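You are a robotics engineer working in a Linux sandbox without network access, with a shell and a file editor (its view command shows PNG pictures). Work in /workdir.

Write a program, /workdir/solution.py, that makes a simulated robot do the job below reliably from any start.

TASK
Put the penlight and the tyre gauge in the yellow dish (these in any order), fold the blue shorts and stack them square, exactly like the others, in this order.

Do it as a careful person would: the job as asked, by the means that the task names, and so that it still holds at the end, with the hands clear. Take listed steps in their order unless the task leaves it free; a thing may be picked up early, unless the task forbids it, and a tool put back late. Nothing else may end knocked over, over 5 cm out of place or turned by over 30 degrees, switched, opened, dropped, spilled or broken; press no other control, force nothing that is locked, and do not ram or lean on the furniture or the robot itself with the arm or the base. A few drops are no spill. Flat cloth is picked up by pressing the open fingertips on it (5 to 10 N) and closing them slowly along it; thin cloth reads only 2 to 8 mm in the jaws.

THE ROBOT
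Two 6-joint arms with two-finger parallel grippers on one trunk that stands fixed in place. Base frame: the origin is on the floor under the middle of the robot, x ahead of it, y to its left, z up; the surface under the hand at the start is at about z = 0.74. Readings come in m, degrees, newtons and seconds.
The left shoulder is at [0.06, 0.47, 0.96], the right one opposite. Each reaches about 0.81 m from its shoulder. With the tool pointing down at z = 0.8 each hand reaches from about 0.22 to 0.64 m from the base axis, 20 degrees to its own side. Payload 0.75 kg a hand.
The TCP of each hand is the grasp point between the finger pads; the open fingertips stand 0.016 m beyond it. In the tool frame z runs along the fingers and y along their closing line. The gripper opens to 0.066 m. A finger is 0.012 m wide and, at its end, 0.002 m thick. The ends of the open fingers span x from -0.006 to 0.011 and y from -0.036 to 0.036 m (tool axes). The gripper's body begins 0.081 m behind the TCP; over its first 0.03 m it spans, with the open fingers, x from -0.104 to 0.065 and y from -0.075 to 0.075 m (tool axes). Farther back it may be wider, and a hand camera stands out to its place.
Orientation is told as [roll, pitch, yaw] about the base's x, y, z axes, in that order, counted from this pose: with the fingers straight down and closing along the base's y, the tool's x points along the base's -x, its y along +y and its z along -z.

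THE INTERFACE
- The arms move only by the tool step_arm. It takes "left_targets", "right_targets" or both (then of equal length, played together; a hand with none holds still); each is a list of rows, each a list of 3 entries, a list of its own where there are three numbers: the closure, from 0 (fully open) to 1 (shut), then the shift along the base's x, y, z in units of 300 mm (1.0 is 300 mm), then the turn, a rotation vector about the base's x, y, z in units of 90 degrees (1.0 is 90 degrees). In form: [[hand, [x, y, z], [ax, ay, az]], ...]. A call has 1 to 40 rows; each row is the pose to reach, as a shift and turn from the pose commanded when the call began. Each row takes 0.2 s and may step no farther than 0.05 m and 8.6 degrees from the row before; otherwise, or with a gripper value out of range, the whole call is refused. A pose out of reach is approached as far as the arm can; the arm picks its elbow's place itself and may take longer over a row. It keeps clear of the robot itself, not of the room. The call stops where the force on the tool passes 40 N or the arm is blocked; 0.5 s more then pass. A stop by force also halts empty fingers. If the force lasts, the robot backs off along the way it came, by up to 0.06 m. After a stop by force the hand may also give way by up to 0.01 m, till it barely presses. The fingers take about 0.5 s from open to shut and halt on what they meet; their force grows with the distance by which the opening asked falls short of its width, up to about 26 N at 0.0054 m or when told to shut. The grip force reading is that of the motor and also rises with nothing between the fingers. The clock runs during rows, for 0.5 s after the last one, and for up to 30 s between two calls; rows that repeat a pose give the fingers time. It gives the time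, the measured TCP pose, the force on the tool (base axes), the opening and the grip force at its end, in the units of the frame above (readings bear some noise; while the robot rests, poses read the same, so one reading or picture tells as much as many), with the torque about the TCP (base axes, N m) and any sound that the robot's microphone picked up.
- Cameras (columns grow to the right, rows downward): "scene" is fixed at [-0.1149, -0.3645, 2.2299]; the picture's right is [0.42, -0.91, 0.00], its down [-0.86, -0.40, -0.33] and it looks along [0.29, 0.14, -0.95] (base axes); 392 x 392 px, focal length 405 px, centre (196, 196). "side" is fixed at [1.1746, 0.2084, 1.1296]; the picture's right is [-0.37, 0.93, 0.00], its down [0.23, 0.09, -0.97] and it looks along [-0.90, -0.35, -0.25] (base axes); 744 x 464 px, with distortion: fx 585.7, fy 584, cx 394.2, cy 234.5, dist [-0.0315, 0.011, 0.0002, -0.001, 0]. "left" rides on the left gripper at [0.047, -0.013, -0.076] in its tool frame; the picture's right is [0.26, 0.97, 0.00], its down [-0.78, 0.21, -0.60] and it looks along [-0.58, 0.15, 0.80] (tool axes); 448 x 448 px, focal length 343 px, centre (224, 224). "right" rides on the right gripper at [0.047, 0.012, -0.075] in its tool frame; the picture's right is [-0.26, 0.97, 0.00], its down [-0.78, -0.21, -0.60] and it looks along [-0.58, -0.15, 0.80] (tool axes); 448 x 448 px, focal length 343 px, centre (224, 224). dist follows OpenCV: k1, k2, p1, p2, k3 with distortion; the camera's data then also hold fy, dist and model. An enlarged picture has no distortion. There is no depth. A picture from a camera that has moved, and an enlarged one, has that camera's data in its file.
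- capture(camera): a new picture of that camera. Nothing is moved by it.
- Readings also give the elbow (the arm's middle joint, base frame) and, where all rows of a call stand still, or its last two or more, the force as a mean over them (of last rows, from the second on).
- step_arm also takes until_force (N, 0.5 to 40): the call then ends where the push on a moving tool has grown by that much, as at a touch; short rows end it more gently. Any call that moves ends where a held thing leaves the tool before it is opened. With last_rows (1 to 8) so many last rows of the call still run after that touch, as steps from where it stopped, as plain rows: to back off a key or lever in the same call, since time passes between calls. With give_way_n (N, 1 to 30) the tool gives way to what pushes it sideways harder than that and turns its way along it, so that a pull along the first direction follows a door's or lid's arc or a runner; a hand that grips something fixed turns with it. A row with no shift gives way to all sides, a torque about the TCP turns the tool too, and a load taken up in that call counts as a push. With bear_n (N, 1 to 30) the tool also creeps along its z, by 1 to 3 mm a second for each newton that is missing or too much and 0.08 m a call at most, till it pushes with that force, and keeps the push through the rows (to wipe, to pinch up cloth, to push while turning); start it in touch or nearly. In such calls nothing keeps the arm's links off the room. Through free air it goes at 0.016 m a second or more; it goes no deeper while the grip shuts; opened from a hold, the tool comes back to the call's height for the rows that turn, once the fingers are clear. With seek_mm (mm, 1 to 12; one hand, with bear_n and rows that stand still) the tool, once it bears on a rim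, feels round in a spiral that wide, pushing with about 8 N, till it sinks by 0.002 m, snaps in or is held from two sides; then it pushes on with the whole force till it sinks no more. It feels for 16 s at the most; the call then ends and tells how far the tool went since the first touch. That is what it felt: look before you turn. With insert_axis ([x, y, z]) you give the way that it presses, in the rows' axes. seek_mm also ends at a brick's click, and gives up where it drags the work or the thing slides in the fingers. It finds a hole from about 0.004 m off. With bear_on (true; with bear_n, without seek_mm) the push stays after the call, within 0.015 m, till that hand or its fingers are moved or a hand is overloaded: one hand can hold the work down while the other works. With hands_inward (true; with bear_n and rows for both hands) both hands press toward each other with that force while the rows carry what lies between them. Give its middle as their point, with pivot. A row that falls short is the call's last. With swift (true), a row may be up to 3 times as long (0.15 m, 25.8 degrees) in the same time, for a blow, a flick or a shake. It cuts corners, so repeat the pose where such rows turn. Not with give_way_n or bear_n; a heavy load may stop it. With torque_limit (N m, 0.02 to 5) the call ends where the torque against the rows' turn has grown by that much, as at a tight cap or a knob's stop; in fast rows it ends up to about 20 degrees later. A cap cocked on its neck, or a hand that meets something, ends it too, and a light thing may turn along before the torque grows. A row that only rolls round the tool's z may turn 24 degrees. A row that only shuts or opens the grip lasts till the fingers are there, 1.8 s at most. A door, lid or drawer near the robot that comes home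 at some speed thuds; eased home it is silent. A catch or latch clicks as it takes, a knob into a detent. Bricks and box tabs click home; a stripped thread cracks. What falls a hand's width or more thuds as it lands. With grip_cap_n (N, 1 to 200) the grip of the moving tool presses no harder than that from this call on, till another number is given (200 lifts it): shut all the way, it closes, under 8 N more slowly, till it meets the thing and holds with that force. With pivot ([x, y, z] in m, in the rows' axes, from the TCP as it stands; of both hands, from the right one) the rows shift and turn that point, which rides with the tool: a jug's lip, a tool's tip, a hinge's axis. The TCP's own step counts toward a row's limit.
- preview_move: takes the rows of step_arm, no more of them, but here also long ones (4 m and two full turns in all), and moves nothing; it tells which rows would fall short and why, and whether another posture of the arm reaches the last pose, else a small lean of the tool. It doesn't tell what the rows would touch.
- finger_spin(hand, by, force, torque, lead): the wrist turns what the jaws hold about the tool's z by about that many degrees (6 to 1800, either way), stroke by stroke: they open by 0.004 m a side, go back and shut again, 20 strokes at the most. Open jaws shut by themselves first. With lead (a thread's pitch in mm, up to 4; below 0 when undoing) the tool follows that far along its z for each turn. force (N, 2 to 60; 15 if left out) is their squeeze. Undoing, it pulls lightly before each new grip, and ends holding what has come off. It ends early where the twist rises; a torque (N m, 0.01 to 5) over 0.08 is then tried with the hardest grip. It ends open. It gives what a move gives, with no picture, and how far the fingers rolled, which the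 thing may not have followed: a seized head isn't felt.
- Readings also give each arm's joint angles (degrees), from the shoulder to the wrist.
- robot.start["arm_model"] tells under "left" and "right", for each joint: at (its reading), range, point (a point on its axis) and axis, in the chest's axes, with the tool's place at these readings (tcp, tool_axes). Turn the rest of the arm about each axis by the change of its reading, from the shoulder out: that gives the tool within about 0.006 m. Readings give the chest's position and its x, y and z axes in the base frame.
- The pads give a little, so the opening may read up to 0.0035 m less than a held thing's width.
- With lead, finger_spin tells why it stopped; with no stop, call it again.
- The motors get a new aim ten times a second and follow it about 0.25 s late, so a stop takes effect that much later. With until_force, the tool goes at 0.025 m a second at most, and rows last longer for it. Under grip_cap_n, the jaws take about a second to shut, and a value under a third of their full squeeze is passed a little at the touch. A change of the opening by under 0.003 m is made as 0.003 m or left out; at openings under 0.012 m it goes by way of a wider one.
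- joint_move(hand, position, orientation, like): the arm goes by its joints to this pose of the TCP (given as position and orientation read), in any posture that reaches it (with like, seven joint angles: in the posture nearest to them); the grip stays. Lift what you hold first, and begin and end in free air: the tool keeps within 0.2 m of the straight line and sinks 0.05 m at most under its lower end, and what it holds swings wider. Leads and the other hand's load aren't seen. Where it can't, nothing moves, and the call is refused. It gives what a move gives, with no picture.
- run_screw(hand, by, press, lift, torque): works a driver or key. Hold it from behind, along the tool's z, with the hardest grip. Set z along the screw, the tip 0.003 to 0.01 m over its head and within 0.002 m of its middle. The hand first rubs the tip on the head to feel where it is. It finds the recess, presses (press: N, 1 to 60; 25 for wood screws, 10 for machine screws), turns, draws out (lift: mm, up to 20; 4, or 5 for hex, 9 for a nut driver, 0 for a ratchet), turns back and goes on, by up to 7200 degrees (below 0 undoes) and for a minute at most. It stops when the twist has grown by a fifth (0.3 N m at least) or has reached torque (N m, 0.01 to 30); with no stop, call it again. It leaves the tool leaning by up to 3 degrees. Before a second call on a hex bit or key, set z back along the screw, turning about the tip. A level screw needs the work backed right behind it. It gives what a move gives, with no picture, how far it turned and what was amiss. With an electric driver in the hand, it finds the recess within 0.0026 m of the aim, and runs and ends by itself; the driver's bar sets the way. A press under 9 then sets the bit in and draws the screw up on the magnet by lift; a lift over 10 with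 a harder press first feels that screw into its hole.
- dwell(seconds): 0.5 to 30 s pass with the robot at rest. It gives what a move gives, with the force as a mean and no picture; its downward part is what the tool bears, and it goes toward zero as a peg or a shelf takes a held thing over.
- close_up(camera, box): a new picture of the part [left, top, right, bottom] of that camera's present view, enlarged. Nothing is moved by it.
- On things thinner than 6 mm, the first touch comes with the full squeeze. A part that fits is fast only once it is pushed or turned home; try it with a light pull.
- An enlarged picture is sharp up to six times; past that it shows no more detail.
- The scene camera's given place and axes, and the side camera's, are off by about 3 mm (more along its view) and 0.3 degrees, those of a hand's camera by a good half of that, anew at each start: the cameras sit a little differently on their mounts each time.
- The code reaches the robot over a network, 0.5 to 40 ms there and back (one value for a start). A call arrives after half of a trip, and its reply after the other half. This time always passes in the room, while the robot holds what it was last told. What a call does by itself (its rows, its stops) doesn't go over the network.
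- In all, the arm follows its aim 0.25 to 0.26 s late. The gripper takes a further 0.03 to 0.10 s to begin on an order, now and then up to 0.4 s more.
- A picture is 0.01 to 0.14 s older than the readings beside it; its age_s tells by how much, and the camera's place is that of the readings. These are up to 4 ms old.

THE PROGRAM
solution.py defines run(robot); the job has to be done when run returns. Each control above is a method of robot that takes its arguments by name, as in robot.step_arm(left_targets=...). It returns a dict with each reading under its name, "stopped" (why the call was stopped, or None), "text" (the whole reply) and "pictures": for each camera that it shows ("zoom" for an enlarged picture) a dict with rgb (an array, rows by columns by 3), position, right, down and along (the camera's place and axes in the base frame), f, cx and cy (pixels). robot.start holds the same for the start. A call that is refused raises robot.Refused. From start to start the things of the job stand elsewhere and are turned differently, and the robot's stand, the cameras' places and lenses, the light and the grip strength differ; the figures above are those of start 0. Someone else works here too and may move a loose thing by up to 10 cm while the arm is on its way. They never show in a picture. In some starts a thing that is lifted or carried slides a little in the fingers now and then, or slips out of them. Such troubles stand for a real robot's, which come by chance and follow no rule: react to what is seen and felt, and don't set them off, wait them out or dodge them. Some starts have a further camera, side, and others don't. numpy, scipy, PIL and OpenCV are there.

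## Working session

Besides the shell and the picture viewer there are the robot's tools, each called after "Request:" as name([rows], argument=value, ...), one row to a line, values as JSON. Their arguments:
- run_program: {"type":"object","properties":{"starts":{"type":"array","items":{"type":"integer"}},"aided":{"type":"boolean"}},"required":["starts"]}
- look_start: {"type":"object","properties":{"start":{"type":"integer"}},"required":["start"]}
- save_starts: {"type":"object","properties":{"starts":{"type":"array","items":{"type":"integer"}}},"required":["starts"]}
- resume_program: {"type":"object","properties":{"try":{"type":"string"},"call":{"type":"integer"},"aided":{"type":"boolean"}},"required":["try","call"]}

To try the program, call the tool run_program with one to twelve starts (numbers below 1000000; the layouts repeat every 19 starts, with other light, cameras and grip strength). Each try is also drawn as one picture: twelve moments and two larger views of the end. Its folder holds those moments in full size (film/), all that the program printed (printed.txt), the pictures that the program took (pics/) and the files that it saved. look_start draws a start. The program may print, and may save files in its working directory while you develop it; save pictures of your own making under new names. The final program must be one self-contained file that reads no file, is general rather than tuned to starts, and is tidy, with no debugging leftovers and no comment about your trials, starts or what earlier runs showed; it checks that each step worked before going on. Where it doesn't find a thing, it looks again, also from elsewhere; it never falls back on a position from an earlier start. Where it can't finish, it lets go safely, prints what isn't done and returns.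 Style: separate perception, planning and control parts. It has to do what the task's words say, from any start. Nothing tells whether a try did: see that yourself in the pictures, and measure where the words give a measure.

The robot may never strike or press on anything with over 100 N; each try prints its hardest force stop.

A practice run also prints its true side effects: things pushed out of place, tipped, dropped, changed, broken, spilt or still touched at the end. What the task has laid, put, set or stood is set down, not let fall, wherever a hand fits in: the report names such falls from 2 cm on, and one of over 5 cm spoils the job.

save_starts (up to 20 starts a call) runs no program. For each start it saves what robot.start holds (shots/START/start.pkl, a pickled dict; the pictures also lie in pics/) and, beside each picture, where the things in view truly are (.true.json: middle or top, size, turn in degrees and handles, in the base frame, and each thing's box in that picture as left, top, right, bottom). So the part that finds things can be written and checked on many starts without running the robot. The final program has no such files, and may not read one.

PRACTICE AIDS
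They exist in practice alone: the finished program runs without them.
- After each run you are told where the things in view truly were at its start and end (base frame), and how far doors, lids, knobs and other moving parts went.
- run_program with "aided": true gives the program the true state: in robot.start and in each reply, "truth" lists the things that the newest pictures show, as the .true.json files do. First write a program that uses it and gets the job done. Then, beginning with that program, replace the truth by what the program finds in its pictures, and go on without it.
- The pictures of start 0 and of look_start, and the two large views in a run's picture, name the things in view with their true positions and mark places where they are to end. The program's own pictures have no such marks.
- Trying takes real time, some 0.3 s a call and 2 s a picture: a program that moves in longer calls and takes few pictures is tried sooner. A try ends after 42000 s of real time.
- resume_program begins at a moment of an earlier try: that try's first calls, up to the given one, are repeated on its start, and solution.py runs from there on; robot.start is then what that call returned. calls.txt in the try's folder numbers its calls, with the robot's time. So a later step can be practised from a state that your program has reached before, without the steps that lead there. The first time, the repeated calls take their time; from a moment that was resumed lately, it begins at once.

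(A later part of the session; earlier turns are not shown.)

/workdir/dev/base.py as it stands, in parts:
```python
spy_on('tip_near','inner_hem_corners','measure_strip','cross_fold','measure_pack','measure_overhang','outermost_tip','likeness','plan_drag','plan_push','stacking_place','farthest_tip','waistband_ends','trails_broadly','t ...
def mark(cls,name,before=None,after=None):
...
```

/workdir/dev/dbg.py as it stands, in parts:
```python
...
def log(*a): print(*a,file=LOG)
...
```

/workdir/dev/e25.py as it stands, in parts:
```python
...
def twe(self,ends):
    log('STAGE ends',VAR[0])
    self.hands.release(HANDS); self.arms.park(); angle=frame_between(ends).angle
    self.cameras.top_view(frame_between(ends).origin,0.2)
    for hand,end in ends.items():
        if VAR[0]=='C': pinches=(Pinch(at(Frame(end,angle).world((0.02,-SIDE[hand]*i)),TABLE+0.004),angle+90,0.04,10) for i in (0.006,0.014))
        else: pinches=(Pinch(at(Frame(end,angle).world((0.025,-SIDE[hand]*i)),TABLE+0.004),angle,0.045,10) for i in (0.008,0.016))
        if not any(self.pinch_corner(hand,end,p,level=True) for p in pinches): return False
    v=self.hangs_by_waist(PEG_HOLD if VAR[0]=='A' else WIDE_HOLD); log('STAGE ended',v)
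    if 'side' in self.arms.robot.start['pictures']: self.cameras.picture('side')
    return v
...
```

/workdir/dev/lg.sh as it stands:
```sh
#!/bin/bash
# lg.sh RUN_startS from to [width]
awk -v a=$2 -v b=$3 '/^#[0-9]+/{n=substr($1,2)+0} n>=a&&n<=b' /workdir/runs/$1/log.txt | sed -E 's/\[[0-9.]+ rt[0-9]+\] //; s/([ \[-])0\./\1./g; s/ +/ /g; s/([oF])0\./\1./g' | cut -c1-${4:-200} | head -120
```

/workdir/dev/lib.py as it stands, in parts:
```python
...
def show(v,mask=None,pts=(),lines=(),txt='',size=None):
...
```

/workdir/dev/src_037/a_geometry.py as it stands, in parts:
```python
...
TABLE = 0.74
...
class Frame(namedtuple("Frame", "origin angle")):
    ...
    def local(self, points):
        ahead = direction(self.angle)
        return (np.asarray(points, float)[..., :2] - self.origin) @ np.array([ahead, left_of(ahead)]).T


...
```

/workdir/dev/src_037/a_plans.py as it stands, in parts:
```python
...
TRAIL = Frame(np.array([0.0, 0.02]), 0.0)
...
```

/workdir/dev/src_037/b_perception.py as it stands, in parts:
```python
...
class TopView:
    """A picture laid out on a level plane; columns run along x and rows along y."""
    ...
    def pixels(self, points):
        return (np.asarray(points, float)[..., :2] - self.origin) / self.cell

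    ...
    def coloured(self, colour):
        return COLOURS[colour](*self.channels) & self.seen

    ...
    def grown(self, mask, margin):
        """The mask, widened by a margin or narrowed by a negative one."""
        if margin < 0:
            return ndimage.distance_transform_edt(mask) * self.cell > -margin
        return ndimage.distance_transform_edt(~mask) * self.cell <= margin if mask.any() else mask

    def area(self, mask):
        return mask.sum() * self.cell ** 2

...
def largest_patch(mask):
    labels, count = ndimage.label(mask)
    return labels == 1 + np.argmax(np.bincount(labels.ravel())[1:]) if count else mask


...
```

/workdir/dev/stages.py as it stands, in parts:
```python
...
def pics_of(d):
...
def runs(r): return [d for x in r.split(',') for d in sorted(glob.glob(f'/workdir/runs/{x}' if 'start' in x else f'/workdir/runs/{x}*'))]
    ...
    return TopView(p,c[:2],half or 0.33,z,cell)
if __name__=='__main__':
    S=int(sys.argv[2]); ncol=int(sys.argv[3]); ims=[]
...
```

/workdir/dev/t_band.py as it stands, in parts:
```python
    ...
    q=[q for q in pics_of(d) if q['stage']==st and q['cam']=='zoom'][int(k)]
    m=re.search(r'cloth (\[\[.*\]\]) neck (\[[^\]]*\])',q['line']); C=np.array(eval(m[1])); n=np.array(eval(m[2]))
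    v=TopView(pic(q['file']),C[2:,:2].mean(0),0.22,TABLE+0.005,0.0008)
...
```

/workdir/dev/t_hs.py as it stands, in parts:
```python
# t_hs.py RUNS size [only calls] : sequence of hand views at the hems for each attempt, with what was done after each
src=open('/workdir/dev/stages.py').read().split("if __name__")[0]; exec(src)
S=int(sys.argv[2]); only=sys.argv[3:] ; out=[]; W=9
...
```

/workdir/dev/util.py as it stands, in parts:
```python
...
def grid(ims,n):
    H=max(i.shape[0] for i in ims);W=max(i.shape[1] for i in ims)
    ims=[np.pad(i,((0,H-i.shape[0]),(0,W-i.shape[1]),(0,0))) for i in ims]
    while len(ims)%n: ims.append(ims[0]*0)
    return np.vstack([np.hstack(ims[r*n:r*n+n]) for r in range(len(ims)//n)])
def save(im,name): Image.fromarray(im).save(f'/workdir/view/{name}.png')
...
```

```bash
cd /workdir && cat > dev/t_op.py <<'E'
import glob,re,sys
for d in [d for r in sys.argv[1].split(',') for d in sorted(glob.glob(f'/workdir/runs/{r}_*'))]:
    L=open(d+'/log.txt').read().split('\n'); st=''; o=''
    for l in L:
        if l.startswith('STAGE'):
            st=l.split()[1]
            if st=='flat': o=d[-3:]; first=1
            if st in('corner','fetched') and o: print(o); o=''
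            if st in('line','halved','packed'): o+=' |'
        if not o: continue
        if st=='flat' and first and 'close_up' in l: o+=':'+l.split()[0][1:]; first=0
        op=[f'{float(x)*1000:.1f}' for x in re.findall(r' o([\d.]+) g',l)]
        if st=='flat' and re.search(r'\] (pinch<take_waist_m|take_waist_middle<)',l): o+=' '+op[0]
        if st in('line','halved') and len(op)==2 and float(op[0])<25 and '/'.join(op)!=o.split()[-1]: o+=' '+'/'.join(op)
        if 'span' in l and st in('line','halved'): o+=' s'+l.split()[-1][1:]
        if 'measure_strip' in l: o+=' ['+l.split()[-1][1:-1]+']'
        if 'cross_fold (' in l: o+=' cf'+l.split('cross_fold')[1].replace(' ','').replace('0.','.')
        if 'measure_pack' in l: o+=' '+' '.join(l.split()[-2:])
    if o: print(o)
E
python3 dev/t_op.py 037; sed -n 1,140p src/b_perception.py
```

```text
228:190 3.2 3.2 | 3.2/4.7 s.414 3.2/4.7 3.1/4.9 | [.004] cf(.257,.090) 9.7/7.0 7.9/7.0 7.9/6.8 s.193 7.9/6.8 7.7/6.8 s.202 7.6/6.7 7.7/7.2 7.6/6.7 | 0.261x0.307), 0.009)
230:286 8.2 7.8 | 3.1/3.5 s.393 3.1/3.5 | [.011]
234:209 3.7 3.7 | 3.7/4.0 s.384 3.7/4.0 3.7/3.7 | [.016]
234:434 4.0 4.0 | 3.7/3.5 s.369 3.7/3.5 4.0/3.5 | [.012]
236:270 4.4 4.4 | 4.2/3.7 s.454 3.7/3.7 3.5/3.7 | [.019]
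236:626 4.0 4.0 | 3.5/4.2 s.442 3.5/4.2 3.3/4.6 | [.006] cf(.257,.090) 6.8/7.5 6.6/6.8 s.204 6.6/6.8 6.4/6.4 s.197 6.4/6.4 6.6/6.4 6.4/5.9 | 0.261x0.333), 0.010)
238:196 4.7 4.7 | 4.3/3.2 s.431 4.3/3.2 | [.004] cf(.258,.072) 8.3/8.3 6.8/7.6 6.8/7.2 s.22 6.8/7.2 6.1/6.8 s.211 5.8/6.8 5.8/7.2 5.8/6.8 | 0.264x0.287), 0.010)
238:346 5.4 5.4 | 5.0/4.3 s.45 4.7/4.3 5.0/4.0 | [.006] cf(.257,.090) 6.5/9.0 6.5/8.3 s.198 6.5/8.3 6.1/8.3 6.1/8.6 s.189 6.1/8.3 6.1/9.0 6.1/8.3 | 0.264x0.303), 0.006)
239:230 6.7 4.5 | 2.9/3.2 s.403 2.9/3.2 | [.008] cf(.257,.090) 7.9/9.2 4.3/7.2 4.5/7.2 3.7/7.2 3.4/7.2 s.211 3.3/7.2 4.6/7.2 s.176 4.6/7.2 4.5/7.0 s.182 4.5/7.0 4.6/6.7 4.5/6.7 | 0.282x0.289), 0.011)
239:529 5.0 5.0 | 4.5/4.0 s.368 4.0/4.0 4.3/3.9 | [.012]
241:282 4.6 4.3 | 4.3/3.6 4.6/3.6 s.443 4.3/3.6 4.3/3.3 | [.018]
241:492 4.0 4.0 | 4.0/1.7 s.46 3.6/1.7 3.3/1.7 | [.014]
242:210 5.1 4.8 | 4.8/3.6 s.378 4.8/3.6 5.1/3.9 | [.003] cf(.257,.090) 8.4/10.8 8.4/10.2 8.4/9.9 s.208 8.4/9.9 7.5/4.2 s.208 7.2/4.2 7.2/3.9 6.9/3.9 | 0.314x0.343), 0.013)
242:406 3.9 3.9 | 3.6/3.6 s.408 3.6/3.9 3.3/3.6 | [.004] cf(.259,.050) 8.7/8.4 6.9/6.9 6.6/6.9 s.209 6.6/6.9 6.6/6.6 s.209 6.3/6.3 6.3/6.0 | 0.285x0.311), 0.007)
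243:208 9.3 4.3 | 4.2/3.7 s.403 4.0/3.7 3.7/3.7 | [.006] cf(.260,.032) 9.0/8.9 8.3/6.7 7.9/6.7 s.212 7.9/6.7 7.0/6.3 s.206 6.5/6.1 6.9/6.1 6.7/6.0 | 0.272x0.333), 0.012)
243:353 7.0 7.0 | 4.0/4.8 3.9/4.8 4.0/4.8 3.6/4.8 s.425 3.4/4.6 3.3/4.6 | [.005] cf(.257,.090) 7.3/9.6 5.6/6.1 5.7/6.1 s.197 5.6/6.1 5.4/6.0 5.6/6.0 s.192 5.4/5.8 5.4/6.0 5.4/5.8 | 0.274x0.307), 0.010)
245:196 7.0 6.4 | 5.9/3.9 3.1/3.9 s.42 3.1/3.9 3.1/4.2 | [.010]
245:338 5.9 5.9 | 5.0/3.6 s.331 4.8/3.4 4.8/3.6 | [.006] cf(.260,.027) 9.0/10.9 7.8/10.1 7.8/9.2 7.8/9.0 s.22 7.8/9.0 7.3/4.5 s.212 7.3/4.5 7.6/3.9 7.3/3.9 | 0.290x0.349), 0.009)
245:518 5.0 5.0 | 4.8/4.8 s.375 4.8/4.8 | [.006] cf(.261,.009) 7.3/7.6 6.2/6.7 6.2/7.0 s.224 5.9/6.7 5.6/6.7 s.216 5.6/6.7 5.9/7.0 5.6/6.4 | 0.272x0.307), 0.006)
246:209 4.1 4.1 | 4.1/3.8 s.331 3.6/3.8 | [.007] cf(.257,.090) 7.4/8.4 6.5/6.7 s.211 6.2/6.7 6.2/6.0 s.2 6.2/6.0 | 0.274x0.315), 0.008)


# ----------------------------------------------------------------------------
# Perception
# ----------------------------------------------------------------------------

Table = namedtuple("Table", "near left right front")
Look = namedtuple("Look", "colour height length width")

LOOKS = {
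    "penlight": Look("red", 0.018, 0.066, 0.024),
    "tyre gauge": Look("green", 0.016, 0.069, 0.024),
    "dish": Look("yellow", 0.025, 0.150, 0.104),
}
TRAY_HEIGHT = 0.045
PLATFORM_TINT = unit((1.03, 1.0, 0.97))

COLOURS = {
    "blue": lambda red, green, blue: blue - red > 0.16 * (blue + 10),
    "red": lambda red, green, blue: red > 1.65 * np.maximum(green, blue) + 5,
    "green": lambda red, green, blue: green > 1.17 * np.maximum(red, blue) + 3,
    "yellow": lambda red, green, blue: (blue < 0.66 * np.minimum(red, green)) & (green > 0.6 * red) & (red > 80),
}
# Corners of a wedge that encloses a finger, from its inner face in the tool frame.
FINGER = np.array([(x, y, z) for z, xs, ys in ((0.017, (-0.007, 0.012), (-0.001, 0.004)),
                                               (-0.055, (-0.028, 0.028), (-0.001, 0.028))) for x in xs for y in ys])
HELD_THING = np.array([(x, y, z) for x in (-0.05, 0.05) for y in (-0.015, 0.015) for z in (-0.006, 0.016)])


def project(picture, points):
    """Pixels (column, row) of points in the base frame, and their depths."""
    offset = np.asarray(points, float) - picture["position"]
    depth = offset @ picture["along"]
    scale = picture["f"] / np.maximum(depth, 1e-3)
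    return np.stack([picture["cx"] + scale * (offset @ picture["right"]),
                     picture["cy"] + scale * (offset @ picture["down"])], -1), depth


def gripper_silhouette(picture, position, axes, opening, holding):
    """The pixels of a hand camera's picture that its own fingers cover, and the thing that they hold."""
    covered = np.zeros(picture["rgb"].shape[:2], np.uint8)
    for corners in [(FINGER + (0, opening / 2, 0)) * (1, side, 1) for side in (1, -1)] + [HELD_THING] * holding:
        pixels, _ = project(picture, position + corners @ axes.T)
        cv2.fillConvexPoly(covered, cv2.convexHull(pixels.astype(np.int32)), 1)
    return covered


class TopView:
    """A picture laid out on a level plane; columns run along x and rows along y."""

    def __init__(self, picture, centre, half, z=TABLE, cell=0.002, covered=None):
        self.picture, self.cell, self.z = picture, cell, z
        self.eye = np.asarray(picture["position"])
        self.centre = np.asarray(centre, float)[:2]
        self.origin = self.centre - half
        steps = np.arange(int(2 * half / cell) + 1) * cell
        xs, ys = np.meshgrid(self.origin[0] + steps, self.origin[1] + steps)
        self.points = np.stack([xs, ys], -1)
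        pixels, depth = project(picture, np.stack([xs, ys, np.full_like(xs, z)], -1))
        pixels = (pixels - 0.5).astype(np.float32)
        rows, columns = picture["rgb"].shape[:2]
        self.framed = (depth > 0.02) & (pixels >= 0).all(-1) & (pixels <= (columns - 1, rows - 1)).all(-1)
        self.seen = self.framed if covered is None else self.framed & (cv2.remap(covered, pixels, None, cv2.INTER_NEAREST) == 0)
        self.rgb = cv2.remap(picture["rgb"].astype(np.float32), pixels, None, cv2.INTER_LINEAR,
                             borderMode=cv2.BORDER_REPLICATE)
        self.channels = np.moveaxis(cv2.GaussianBlur(self.rgb, (0, 0), 0.8), -1, 0)

    def world(self, pixels):
        return self.origin + np.asarray(pixels, float) * self.cell

    def pixels(self, points):
        return (np.asarray(points, float)[..., :2] - self.origin) / self.cell

    def sample(self, image, points):
        columns, rows = np.moveaxis(np.clip(np.rint(self.pixels(points)).astype(int), 0, len(image) - 1), -1, 0)
        return image[rows, columns]

    def coloured(self, colour):
        return COLOURS[colour](*self.channels) & self.seen

    def warmth(self):
        red, _, blue = self.channels
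        return (red - blue) / (red + blue + 10)

    def within(self, point, radius):
        return np.linalg.norm(self.points - np.asarray(point)[:2], axis=-1) < radius

    def grown(self, mask, margin):
        """The mask, widened by a margin or narrowed by a negative one."""
        if margin < 0:
            return ndimage.distance_transform_edt(mask) * self.cell > -margin
        return ndimage.distance_transform_edt(~mask) * self.cell <= margin if mask.any() else mask

    def area(self, mask):
        return mask.sum() * self.cell ** 2

    def beneath(self, depth):
        """Where the points at this depth under the plane appear."""
        return self.points + (self.eye[:2] - self.points) * depth / (self.eye[2] - self.z + depth)

    def behind(self, z):
        """What the view's points hide, or show, on the plane at another height."""
        return self.points + (self.points - self.eye[:2]) * (self.z - z) / (self.eye[2] - self.z)

    def top_face(self, mask, height):
        """The silhouette of an upright thing without the sides that the camera sees."""
        return mask & self.sample(mask | ~self.seen, self.beneath(height))

    def box(self, mask):
        """The smallest rectangle round a patch, headed along its length."""
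        centre, sides, angle = cv2.minAreaRect(np.argwhere(mask)[:, ::-1].astype(np.float32))
        frame = Frame(self.world(centre), wrapped(angle + (90 if sides[1] > sides[0] else 0), 180))
        return Box(frame, (max(sides) + 1) * self.cell, (min(sides) + 1) * self.cell)


def largest_patch(mask):
    labels, count = ndimage.label(mask)
    return labels == 1 + np.argmax(np.bincount(labels.ravel())[1:]) if count else mask


def likeness(patch, other):
    return (patch & other).sum() / max((patch | other).sum(), 1)


def fit_outline(view, mask, corners, guesses, hidden=None):
    """The frame in which an outline best matches a patch, and the mean distance between their edges."""
    clear = view.grown(view.seen if hidden is None else view.seen & ~hidden, -3 * view.cell)
    edge = (mask ^ ndimage.binary_erosion(mask)) & clear
    if not edge.any():
        return guesses[0], np.inf
    gaps = ndimage.distance_transform_edt(~edge) * view.cell * np.where(mask, -1, 1) - view.cell / 2
    outline = along_outline(corners)
    middle = outline.mean(axis=0)

    def misfit(pose, shown):
        points = Frame(pose[:2], pose[2] * 500).world(outline[shown] - middle)
        return ndimage.map_coordinates(gaps, view.pixels(points).T[::-1], order=1, mode="nearest")

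    def refined(frame):
        for _ in range(3):
```

```bash
cd /workdir && ls runs | cut -c1-3 | uniq | tail -8 | tr '\n' ' '; python3 dev/t_op.py 032,033,034,035,036 | python3 -c "
import sys,re
for l in sys.stdin:
    p=l.strip().split('|')
    if len(p)<3: continue
    a=p[0].split(); b=[x for x in p[1].split() if '/' in x]; c=p[2].split(); d=[x for x in c if '/' in x]
    k=[i for i,x in enumerate(c) if x[0]=='s']
    tug=c[k[-2]+1] if len(k)>1 else ''
    print(a[0],'W',*a[1:],'>',b[-1] if b else '',c[0] if c else '','X',d[0] if d else '',tug,d[-1] if d else '',p[3] if len(p)>3 else '')
"
```

```text
030 031 032 033 034 035 036 037 134:150 W > 4.8/3.8 [.005] X 9.0/10.6  5.1/5.1  0.275x0.314), 0.007)
138:161 W > 4.6/3.4 [.004] X 7.2/10.3  4.6/3.8  0.276x0.312), 0.006)
140:143 W > 4.3/2.9 [.004] X 8.6/7.9  5.4/6.1  0.281x0.315), 0.007)
141:148 W > 4.1/3.1 [.019] X    
142:174 W > 4.3/3.5 [.003] X 4.7/10.5  4.5/7.0  0.287x0.298), 0.008)
144:159 W > 4.3/4.7 [.004] X 5.0/10.5  4.3/6.2  0.277x0.290), 0.008)
145:157 W > 4.5/3.6 [.003] X 8.4/6.3  6.9/6.0  0.283x0.305), 0.006)
152:145 W > 4.5/3.9 [.003] X 8.7/7.3 6.7/6.7 5.9/6.4  0.254x0.314), 0.007)
154:154 W > 2.9/3.8 [.011] X 2.9/17.6 5.5/10.5 5.3/8.6  0.302x0.305), 0.013)
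155:149 W > 4.1/3.2 [.004] X 4.7/6.8 4.3/6.5 4.1/5.6  0.294x0.293), 0.007)
156:147 W > 5.6/4.0 [.006] X 7.2/10.8 4.4/7.2 4.2/6.8  0.257x0.275), 0.016)
160:174 W > 4.7/3.6 [.004] X 8.6/7.8 7.5/7.0 4.7/6.2  0.276x0.257), 0.012)
162:148 W > 4.4/3.6 [.003] X 7.7/8.5 6.6/7.5 3.6/6.0  0.249x0.342), 0.016)
166:342 W > 3.7/3.7 [.004] X 8.4/10.5 7.7/6.8 7.4/6.5 
167:141 W > 4.2/3.6 [.005] X 11.3/6.5 10.1/6.1 6.5/5.7  0.265x0.312), 0.011)
168:146 W > 3.8/3.5 [.005] X 7.4/7.0 6.2/6.7 6.2/6.9  0.281x0.294), 0.008)
170:153 W > 4.6/4.2 [.005] X 7.9/8.8 6.4/6.8 6.4/6.2  0.264x0.313), 0.010)
171:165 W > 4.6/3.6 [.004] X 6.3/9.2 5.8/6.6 5.4/6.3  0.266x0.300), 0.009)
171:343 W > 3.2/3.7 [.005] X 7.3/10.7 6.8/7.3 6.0/6.6  0.255x0.301), 0.008)
176:232 W > 4.2/3.6  X    
178:159 W > 4.6/3.8 [.005] X 8.4/8.6 7.2/7.4 7.4/7.7  0.257x0.298), 0.010)
179:213 W > 4.6/3.5 [.004] X 7.2/7.0 6.7/5.8 6.4/4.3  0.251x0.318), 0.014)
181:151 W > 8.1/4.9 [.010] X 7.9/9.5  4.3/7.9 
183:182 W > 4.5/3.6 [.003] X 7.0/6.2 5.9/5.9 5.3/5.9  0.296x0.298), 0.008)
186:277 W > 3.1/3.6 [.009] X 5.8/6.2 5.5/6.0 5.0/5.8  0.288x0.317), 0.010)
188:150 W > 4.3/4.4  X    
189:257 W > 3.1/3.4 [.009] X 5.8/7.5 5.4/7.5 5.4/6.1  0.283x0.356), 0.017)
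190:377 W 4.6 4.1 > 3.7/4.4 [.011] X    
191:446 W 3.5 3.5 > 3.2/3.2 [.013] X    
193:335 W 2.5 6.8 6.7 > 2.5/3.4 [.012] X    
194:336 W 8.7 7.1 > 6.5/3.4 [.015] X    
197:469 W 3.5 3.4 > 2.9/4.6 [.008] X 8.5/7.1 8.0/6.4 8.1/6.2  0.280x0.319), 0.014)
199:411 W 6.1 6.0 > 4.9/3.7 [.011] X    
202:350 W 6.4 5.9 > 3.4/4.2 [.007] X 1.9/7.9 7.4/7.2 6.9/7.8  0.295x0.281), 0.010)
205:509 W 3.4 3.4 > 3.1/4.0 [.008] X 5.7/7.9 5.5/7.5 4.2/6.8  0.281x0.333), 0.010)
207:352 W 4.0 4.0 > 3.6/3.6 [.006] X 7.9/6.3 7.3/5.9 6.3/5.9  0.258x0.306), 0.008)
210:205 W 3.4 3.2 > 3.1/2.7 [.004] X 7.1/6.8 6.6/6.6 6.5/5.8  0.256x0.298), 0.012)
212:209 W 4.3 4.2 > 3.9/5.5 [.004] X 7.3/6.9 6.2/6.6 5.4/6.5  0.281x0.283), 0.007)
212:381 W 5.7 5.6 > 3.2/2.3 [.011] X    
212:695 W 3.4 3.3 > 3.0/3.6 [.005] X    
213:195 W 4.2 4.2 > 3.8/3.8 [.006] X 7.0/7.4 6.7/6.7 6.1/6.4  0.265x0.349), 0.012)
214:220 W 3.4 3.4 > 3.1/3.0 [.014] X    
216:229 W 3.4 3.4 > 3.1/3.1 [.016] X    
216:604 W 3.7 3.7 > 3.7/3.7 [.004] X 8.5/7.5 7.8/6.5 7.5/6.1  0.280x0.310), 0.006)
218:213 W 2.2 2.5 2.2 4.0 4.0 > 3.7/3.7 [.007] X 6.5/6.8 5.0/6.5 4.7/5.9  0.275x0.313), 0.012)
218:484 W 3.1 3.1 3.4 3.4 > 3.1/3.1 [.009] X    
218:663 W 3.4 3.4 > 3.1/3.7 [.008] X 6.5/6.8 5.9/5.9 5.6/5.6  0.306x0.325), 0.018)
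221:197 W 3.6 3.5 > 3.6/3.6 [.003] X 6.9/9.4 6.6/8.1 6.2/7.4  0.276x0.318), 0.009)
222:247 W 3.9 3.9 > 4.1/4.1 [.005] X 5.6/8.5 5.0/7.6 4.1/5.7  0.271x0.291), 0.010)
222:490 W 2.9 5.3 5.0 > 2.8/3.2 [.012] X    
227:204 W 4.1 4.1 > 3.4/3.4 [.003] X 7.7/13.2 6.7/7.4 6.7/6.5  0.260x0.316), 0.009)
```

```bash
cd /workdir && cat > dev/t_di.py <<'E'
# t_di.py RUNS size mode : trail pictures (with verdicts) and draw-ins
src=open('/workdir/dev/stages.py').read().split("if __name__")[0]; exec(src)
S=int(sys.argv[2]); ims=[]
def draw(d,q,t,pts=()):
    v=TopView(pic(q['file']),(0.5,0.02),0.33,TABLE+0.01,0.002); im=show(v,txt=f"{d[-3:]}#{q['n']} {t}",size=S,pts=pts)
    m=re.search(r'cloth (\[\[.*\]\]) neck (\[[^\]]*\])',q['line'])
    if m:
        C=np.array(eval(m[1])+[eval(m[2])]); n=len(v.rgb); k=S/n
        for c,name in zip(C,'ABCDn'):
            pp=tuple(int(round(k*(n-0.5-u))) for u in v.pixels(c)[::-1]); cv2.putText(im,name,(min(max(pp[0]-4,0),S-10),min(max(pp[1]+4,24),S-2)),0,0.45,(255,255,0),1)
    return im
for d in runs(sys.argv[1]):
    P=[q for q in pics_of(d) if q['cam']=='zoom']; L=open(d+'/log.txt').read().split('\n')
    for i,q in enumerate(P):
        if sys.argv[3]=='bad' and 'waistband_ends' in q['next']:
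            res=next(l for l in L[L.index(q['line']):] if l.startswith('STAGE ended'))
            if 'False' in res: ims+=[draw(d,P[i-1],'trail'),draw(d,q,'None' if 'None' in q['next'] else 'ends')]
        if sys.argv[3]=='narrow' and 'trails_broadly False' in q['next'] and q['n']>170:
            l=L[L.index(q['line'])+2]; m=re.search(r'\((\[[^\]]*\])',l); ims.append(draw(d,q,'',[eval(m[1])] if m else ()))
save(grid(ims,int(sys.argv[4])),'a')
E
python3 dev/t_di.py 037 250 bad 6
```

```text
(no output)
```

View /workdir/view/a.png

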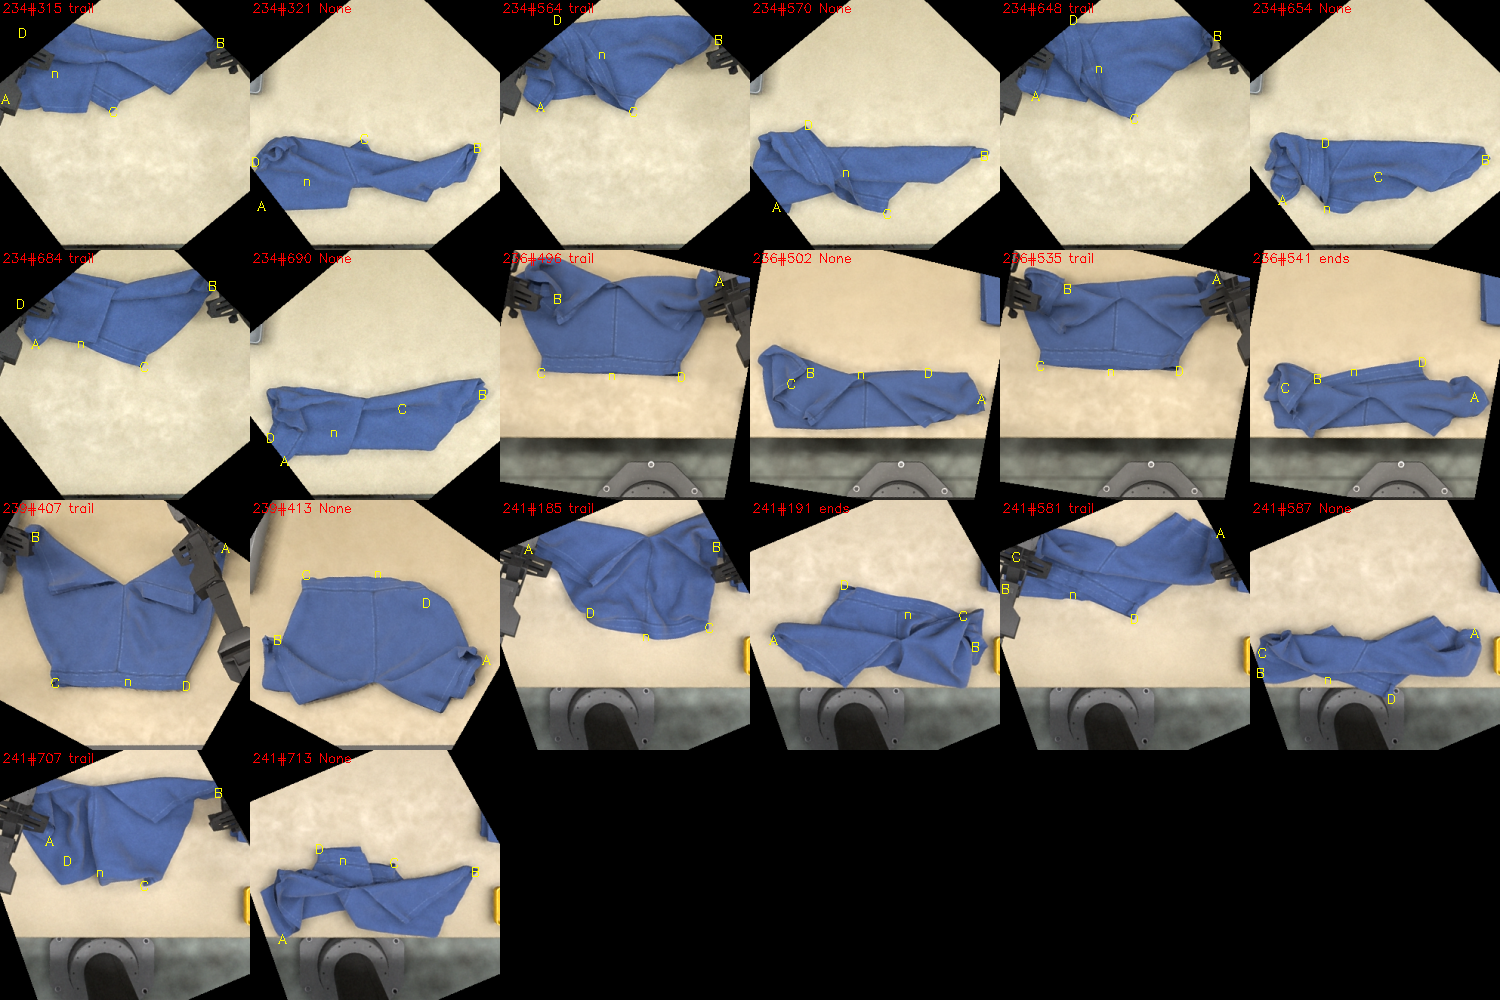

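```bash
cd /workdir; cat > dev/t_tr.py <<'E'
src=open('/workdir/dev/stages.py').read().split("if __name__")[0]; exec(src)
S=150; R=[]
for d in runs(sys.argv[1]):
    P=[q for q in pics_of(d) if q['cam']=='zoom']; L=open(d+'/log.txt').read().split('\n')
    for i,q in enumerate(P):
        if 'trails_broadly' not in q['next']: continue
        k=L.index(q['line']); ok='True' in q['next']
        res=next((l.split()[-1][0] for l in L[k:] if l.startswith('STAGE ended')),'?') if ok else '-'
        v=TopView(pic(q['file']),(0.5,0.02),0.33,TABLE+0.01,0.002); c=largest_patch(v.coloured('blue')&(abs(v.points[...,1]-0.02)<0.26))
        ahead,aside=np.moveaxis(TRAIL.local(v.points),-1,0); c=v.grown(c&(abs(aside)<0.24),-0.004); end=ahead[c].min()
        w=[v.area(c&(abs(ahead-end-o)<0.01))/0.02 for o in(0.03,0.06)]
        l=L[k+2]; m=re.search(r'\((\[[^\]]*\])',l)
        im=show(v,txt=f"{d[-3:]}#{q['n']} {res}",size=S,pts=[eval(m[1])] if m and not ok else ()); cv2.putText(im,f"{end:.2f} {w[0]:.2f} {w[1]:.2f}",(2,S-4),0,0.42,(255,0,0),1)
        m=re.search(r'cloth (\[\[.*\]\]) neck (\[[^\]]*\])',q['line']); n=len(v.rgb)
        for p,name in zip(np.array(eval(m[1])),'ABCD'):
            pp=tuple(int(round(S/n*(n-0.5-u))) for u in v.pixels(p)[::-1]); cv2.putText(im,name,(min(max(pp[0]-4,0),S-10),min(max(pp[1]+4,22),S-2)),0,0.4,(255,255,0),1)
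        R.append((res,d,q['n'],im))
R.sort(key=lambda r:r[:3]); save(grid([r[3] for r in R],12),'a')
E
python3 dev/t_tr.py 037
```

```text
(no output)
```

View /workdir/view/a.png

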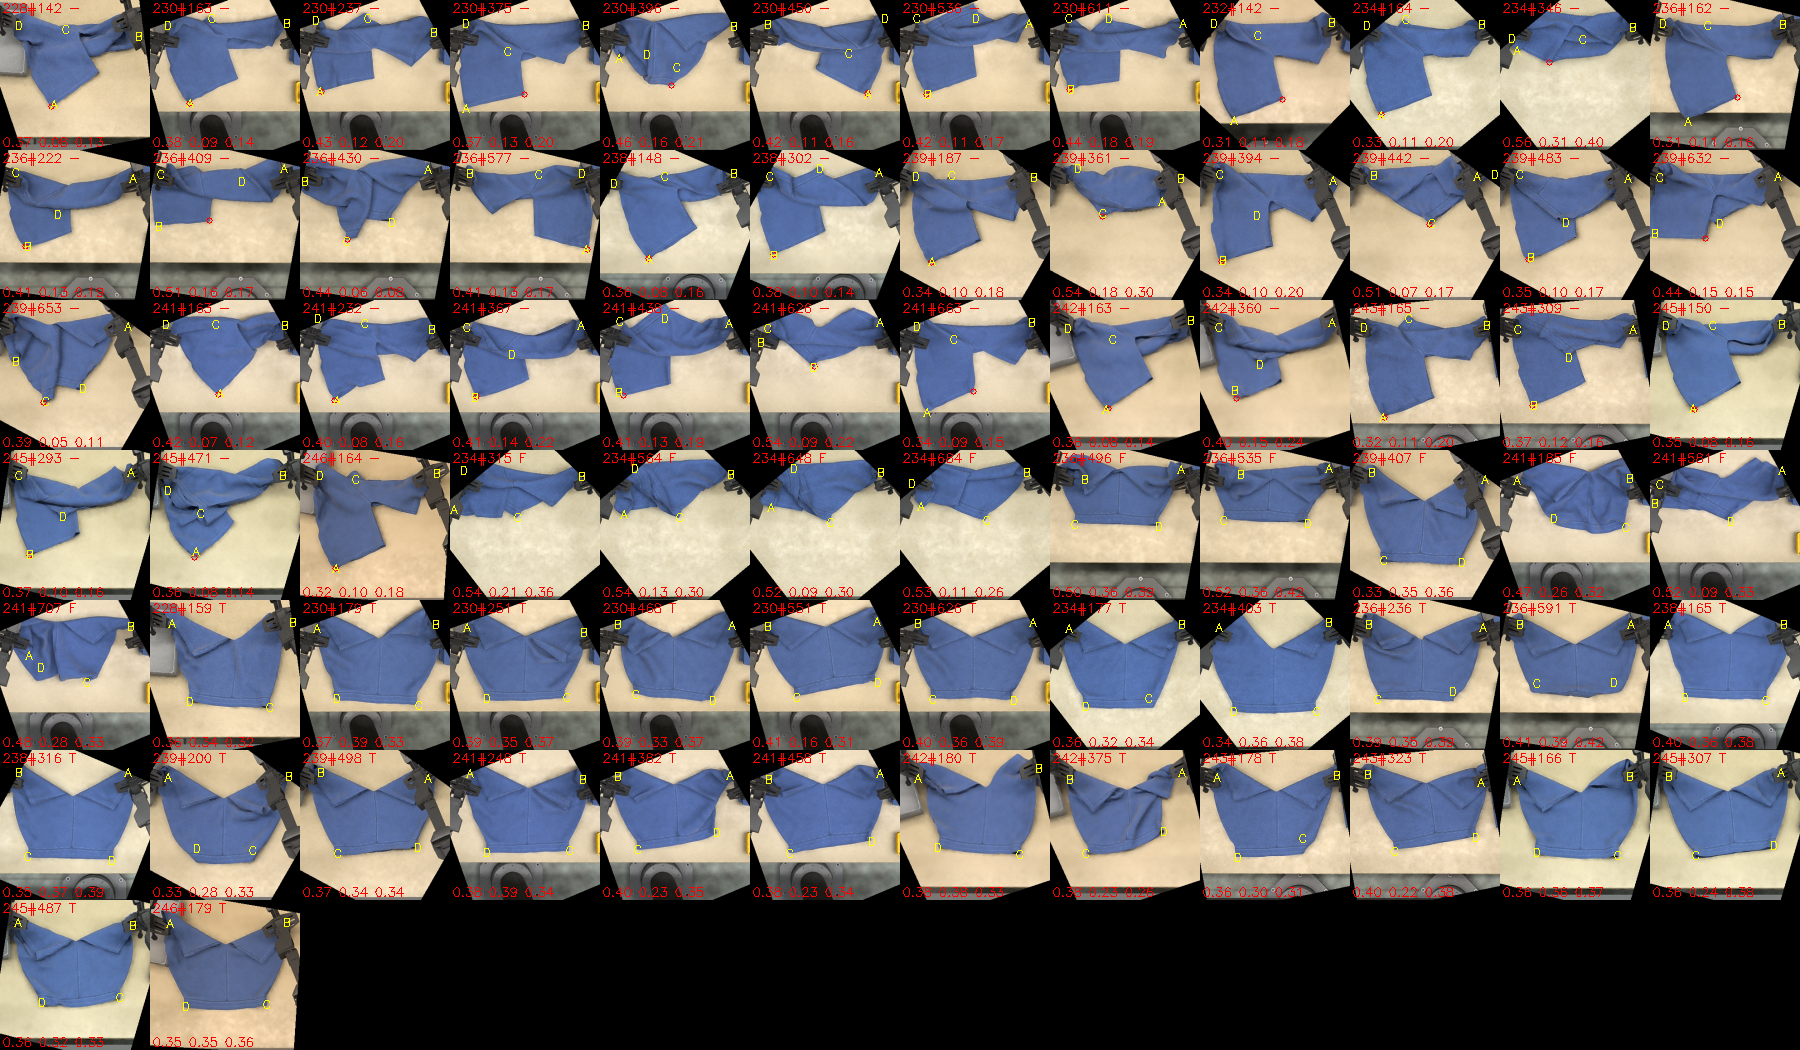

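```bash
cd /workdir && python3 dev/t_hs.py 037 190 228:190 230:286 236:626 238:196 238:346 239:230 242:210 242:406 243:208 243:353 245:196 245:518; sed -n 215,271p src/b_perception.py; dev/lg.sh 037_start242 405 450 150
```

```text
    pull = 0.002 * np.linalg.norm(view.points - dish.frame.origin, axis=-1) / view.cell ** 2
    scores = []
    for turn in np.arange(-15, 16, 3.0):
        local = Frame(view.centre, dish.frame.angle + turn).local(view.points)
        inside = (np.abs(local) < (dish.length / 2, dish.width / 2)).all(axis=-1).astype(np.float32)
        score = cv2.filter2D(evidence, -1, inside, borderType=cv2.BORDER_CONSTANT) - pull
        scores.append((score.max(), Frame(view.points.reshape(-1, 2)[np.argmax(score)], dish.frame.angle + turn)))
    score, frame = max(scores, key=lambda entry: entry[0])
    return frame if view.area(yellow) > 0.0006 and score > 0.5 * yellow.sum() - pull.max() / 2 else None


def find_tray(view, table_warmth, on_table, expected=None):
    """The rectangle of the tray's rim, or None."""
    grey = view.seen & on_table & (view.warmth() < 0.6 * table_warmth)
    core = largest_patch(view.grown(ndimage.binary_fill_holes(view.grown(grey, 0.004)), -0.03))
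    if not core.any():
        return None
    rim = view.top_face(view.grown(core, 0.026) | ~on_table, TRAY_HEIGHT) & view.grown(core, 0.03)
    box = view.box(rim)
    if expected:
        hidden = view.grown(~on_table, 0.01) | view.grown(view.coloured("blue"), 0.004)
        guesses = [expected.frame, Frame(box.frame.origin, expected.frame.angle)]
        box = expected._replace(frame=fit_outline(view, rim, rectangle(expected.length, expected.width), guesses, hidden)[0])
    return box if 0.15 < box.width < box.length < 0.4 else None


class Cameras:
    def __init__(self, robot, arms):
        self.robot, self.arms = robot, arms
        self.scene = robot.capture(camera="scene")["pictures"]["scene"]
        self.gains = colour_gains(self.scene, {hand: robot.start["pictures"][hand] for hand in HANDS})

    def picture(self, camera):
        return balanced(self.robot.capture(camera=camera)["pictures"][camera], self.gains[camera])

    def overview(self):
        return whole_view(self.picture("scene"))

    def top_view(self, centre, half, z=TABLE, cell=0.002):
        """The surroundings of a point, from an enlarged scene picture."""
        middle, depth = project(self.scene, at(centre, z))
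        size = np.array(self.scene["rgb"].shape[1::-1])
        reach = min(half * self.scene["f"] / depth, size.min() // 2)
        middle = np.clip(middle, reach, size - reach)
        box = [int(value) for value in (*(middle - reach), *(middle + reach))]
        picture = self.robot.close_up(camera="scene", box=box)["pictures"]["zoom"]
        return TopView(balanced(picture, self.gains["scene"]), centre, half, z, cell)

    def hand_view(self, hand, centre, half, z=TABLE, cell=0.001, holding=False):
        picture, arms = self.picture(hand), self.arms
        covered = gripper_silhouette(picture, arms.position(hand), arms.axes(hand), arms.opening(hand), holding)
        return TopView(picture, centre, half, z, cell, covered)

    def held_patch(self, hand, name):
        """Where a thing shows in the picture of the hand that holds it."""
        picture = cv2.GaussianBlur(self.picture(hand)["rgb"].astype(np.float32), (0, 0), 2)
        return largest_patch(COLOURS[LOOKS[name].colour](*np.moveaxis(picture, -1, 0)))
#405 park<look_at_shorts | l [.112 .732 .994] e[ 2 2 -6] F[1 4 0] o.045 g0 y45 t1 | r [ .113 -.735 1.008] e[ 3 -5 8] F[ 2 -4 1] o.045 g0 y-45 t1
#406 close_up scene cloth [[.261, -.173, .748], [.279, .374, .745], [.665, .269, .76], [.682, -.083, .757]] neck [.668, .099, .745] open .77 top .809
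 = inner_hem_corners [[.284, .045], [.278, .113]]
#407 hover<take_waist_middle | l [.614 .095 .806] e[ -5 6 -10] F[-4 4 1] o.045 g0 y-4 t42
#408 press<pinch | l [.626 .084 .758] e[ 3 0 15] F[-6 4 14] o.045 g0 y-4 t45
#409 _roll_level<press | l [.621 .087 .759] e[ 2 0 16] F[-5 5 15] o.0453 g0 y-4 t45
#410 _roll_level<press | l [.622 .089 .758] e[ 4 1 15] F[-6 4 14] o.0453 g0 y-4 t45
#411 _roll_level<press | l [.62 .088 .758] e[ 4 0 15] F[-5 6 14] o.045 g0 y-4 t45
#412 shut<pinch | l [.622 .085 .758] e[ 5 -3 15] F[-4 3 12] o.0057 g19 y-4 t45
#413 pinch<take_waist_middle | l [.615 .09 .759] e[ -7 4 -24] F[ 1 -2 2] o.0039 g26 y-4 t42
#414 take_waist_middle<take_centre_line | l [.624 .093 .804] e[ -7 5 -25] F[-4 3 -1] o.0039 g26 y-4 t28
#415 hover<hover_at_hems | r [.287 .072 .826] e[-2 -6 7] F[-1 -5 1] o.0657 g0 y6 t20
#416 capture right
 = inner_hem_corners [[.283, .06], [.285, .13]]
#417 press<close_gap | r [.298 .111 .764] e[ 0 -1 15] F[ 1 6 10] o.0651 g0 y5 t21
#418 _roll_level<press | r [.295 .11 .762] e[-2 0 13] F[0 1 7] o.0654 g0 y5 t21
#419 _roll_level<press | r [.296 .107 .763] e[-2 -1 14] F[-3 -4 9] o.066 g2 y5 t21
#420 _roll_level<press | r [.298 .106 .762] e[ 0 -2 13] F[-4 -7 10] o.066 g1 y5 t21
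#421 close_gap<take_hems | r [.299 .108 .763] e[ 0 0 14] F[-2 -3 7] o.0231 g2 y5 t21
#422 close_gap<take_hems | r [.295 .098 .767] e[ -1 -9 -19] F[ 2 9 -2] o.0234 g0 y5 t20
#423 close_gap<take_hems | r [.298 .105 .799] e[ 1 -11 -19] F[ 0 -2 -2] o.0234 g0 y5 t20
#424 hover<hover_at_hems | r [.292 .073 .803] e[ 2 -10 -15] F[ 3 8 -1] o.0657 g0 y9 t23
#425 capture right
 = inner_hem_corners [[.284, .06], [.282, .095]]
#426 press<close_gap | r [.295 .082 .765] e[ 2 -2 15] F[-2 -3 7] o.0654 g0 y8 t24
#427 _bear<press | r [.296 .084 .764] e[ 2 0 20] F[-2 -4 10] o.0654 g0 y8 t25
#428 _roll_level<press | r [.293 .079 .764] e[ 0 1 20] F[-2 -4 11] o.0657 g1 y8 t25
#429 _roll_level<press | r [.294 .075 .763] e[ 0 -2 19] F[-2 -7 12] o.0654 g0 y8 t25
#430 _roll_level<press | r [.293 .076 .763] e[-1 0 19] F[-2 -2 10] o.0657 g0 y8 t25
#431 close_gap<take_hems | r [.294 .076 .763] e[ 0 0 19] F[-2 -6 10] o.0369 g2 y8 t25
#432 close_gap<take_hems | r [.291 .066 .765] e[ -4 -10 -15] F[ 1 2 -1] o.0369 g0 y8 t23
#433 close_gap<take_hems | r [.294 .073 .793] e[ -4 -12 -20] F[-1 -1 -2] o.0396 g0 y8 t23
#434 hover<hover_at_hems | r [.289 .072 .821] e[-2 -5 3] F[-2 -6 0] o.0657 g0 y2 t20
#435 capture right
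 = inner_hem_corners [[.28, .07], [.288, .074]]
#436 press<pinch | r [.295 .074 .764] e[-3 -2 14] F[0 1 4] o.0657 g0 y2 t21
#437 _bear<press | r [.296 .075 .763] e[-2 0 22] F[-4 -7 11] o.0654 g0 y2 t21
#438 _roll_level<press | r [.298 .072 .764] e[ 0 0 22] F[-1 1 10] o.066 g1 y2 t22
#439 _roll_level<press | r [.298 .071 .763] e[ 2 -1 21] F[-3 -6 12] o.0654 g0 y1 t21
#440 _roll_level<press | r [.296 .07 .763] e[ 1 -1 21] F[-3 -5 12] o.066 g0 y2 t21
#441 shut<pinch | r [.299 .074 .763] e[ 3 2 21] F[-1 -1 10] o.0039 g26 y2 t22
#442 pinch<take_hems | r [.294 .063 .782] e[ -4 -11 -21] F[ 0 0 -2] o.0039 g26 y2 t19
STAGE line 
#443 halve<fold | l [.504 .252 1.087] e[ 4 -3 -23] F[ 1 -1 -3] o.0036 g26 y85 t2 | r [ .501 -.124 1.107] e[ 1 1 -3] F[-4 -2 -4] o.0036 g26 y91 t23
#444 stretch<stretch | l [.503 .264 1.086] e[ 3 -3 -23] F[ 8 -3 4] o.0036 g26 y86 t2 | r [ .505 -.13 1.097] e[ 5 7 -14] F[8 7 3] o.0036 g26 y91 t22
#445 stretch<stretch | l [.502 .271 1.086] e[ 2 -8 -23] F[ 8 -8 3] o.0036 g26 y85 t2 | r [ .502 -.138 1.098] e[ 2 11 -13] F[6 8 3] o.0036 g26 y92 t22
#446 stretch<stretch | l [.502 .271 1.086] e[ 2 -4 -23] F[ 2 -5 -1] o.0036 g26 y85 t2 | r [ .501 -.138 1.1 ] e[ 1 7 -11] F[-2 2 -4] o.0036 g26 y92 t22
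 = span .45 .408
#447 lay<halve | l [.728 .204 1.079] e[ -3 0 -16] F[-6 3 -2] o.0036 g26 y86 t63 | r [ .731 -.2 1.091] e[ 0 4 -4] F[-9 -2 -3] o.0039 g26 y92 t63
#448 lay<halve | l [.275 .204 .769] e[-1 0 -1] F[ 3 -6 2] o.0033 g26 y86 t1 | r [ .274 -.202 .78 ] e[-2 2 10] F[3 7 0] o.0036 g26 y91 t1
#449 release<halve | l [.273 .208 .766] e[-3 4 -4] F[ 2 -2 1] o.0453 g0 y86 t1 | r [ .272 -.205 .778] e[-4 -1 8] F[ 2 3 -1] o.0447 g0 y92 t1
#450 withdraw<release | l [.271 .211 .836] e[ -5 7 -14] F[ 0 1 -3] o.0453 g0 y86 t2 | r [ .269 -.21 .85 ] e[-7 -6 0] F[ 0 -1 -2] o.0447 g0 y91 t2
STAGE halved 
```

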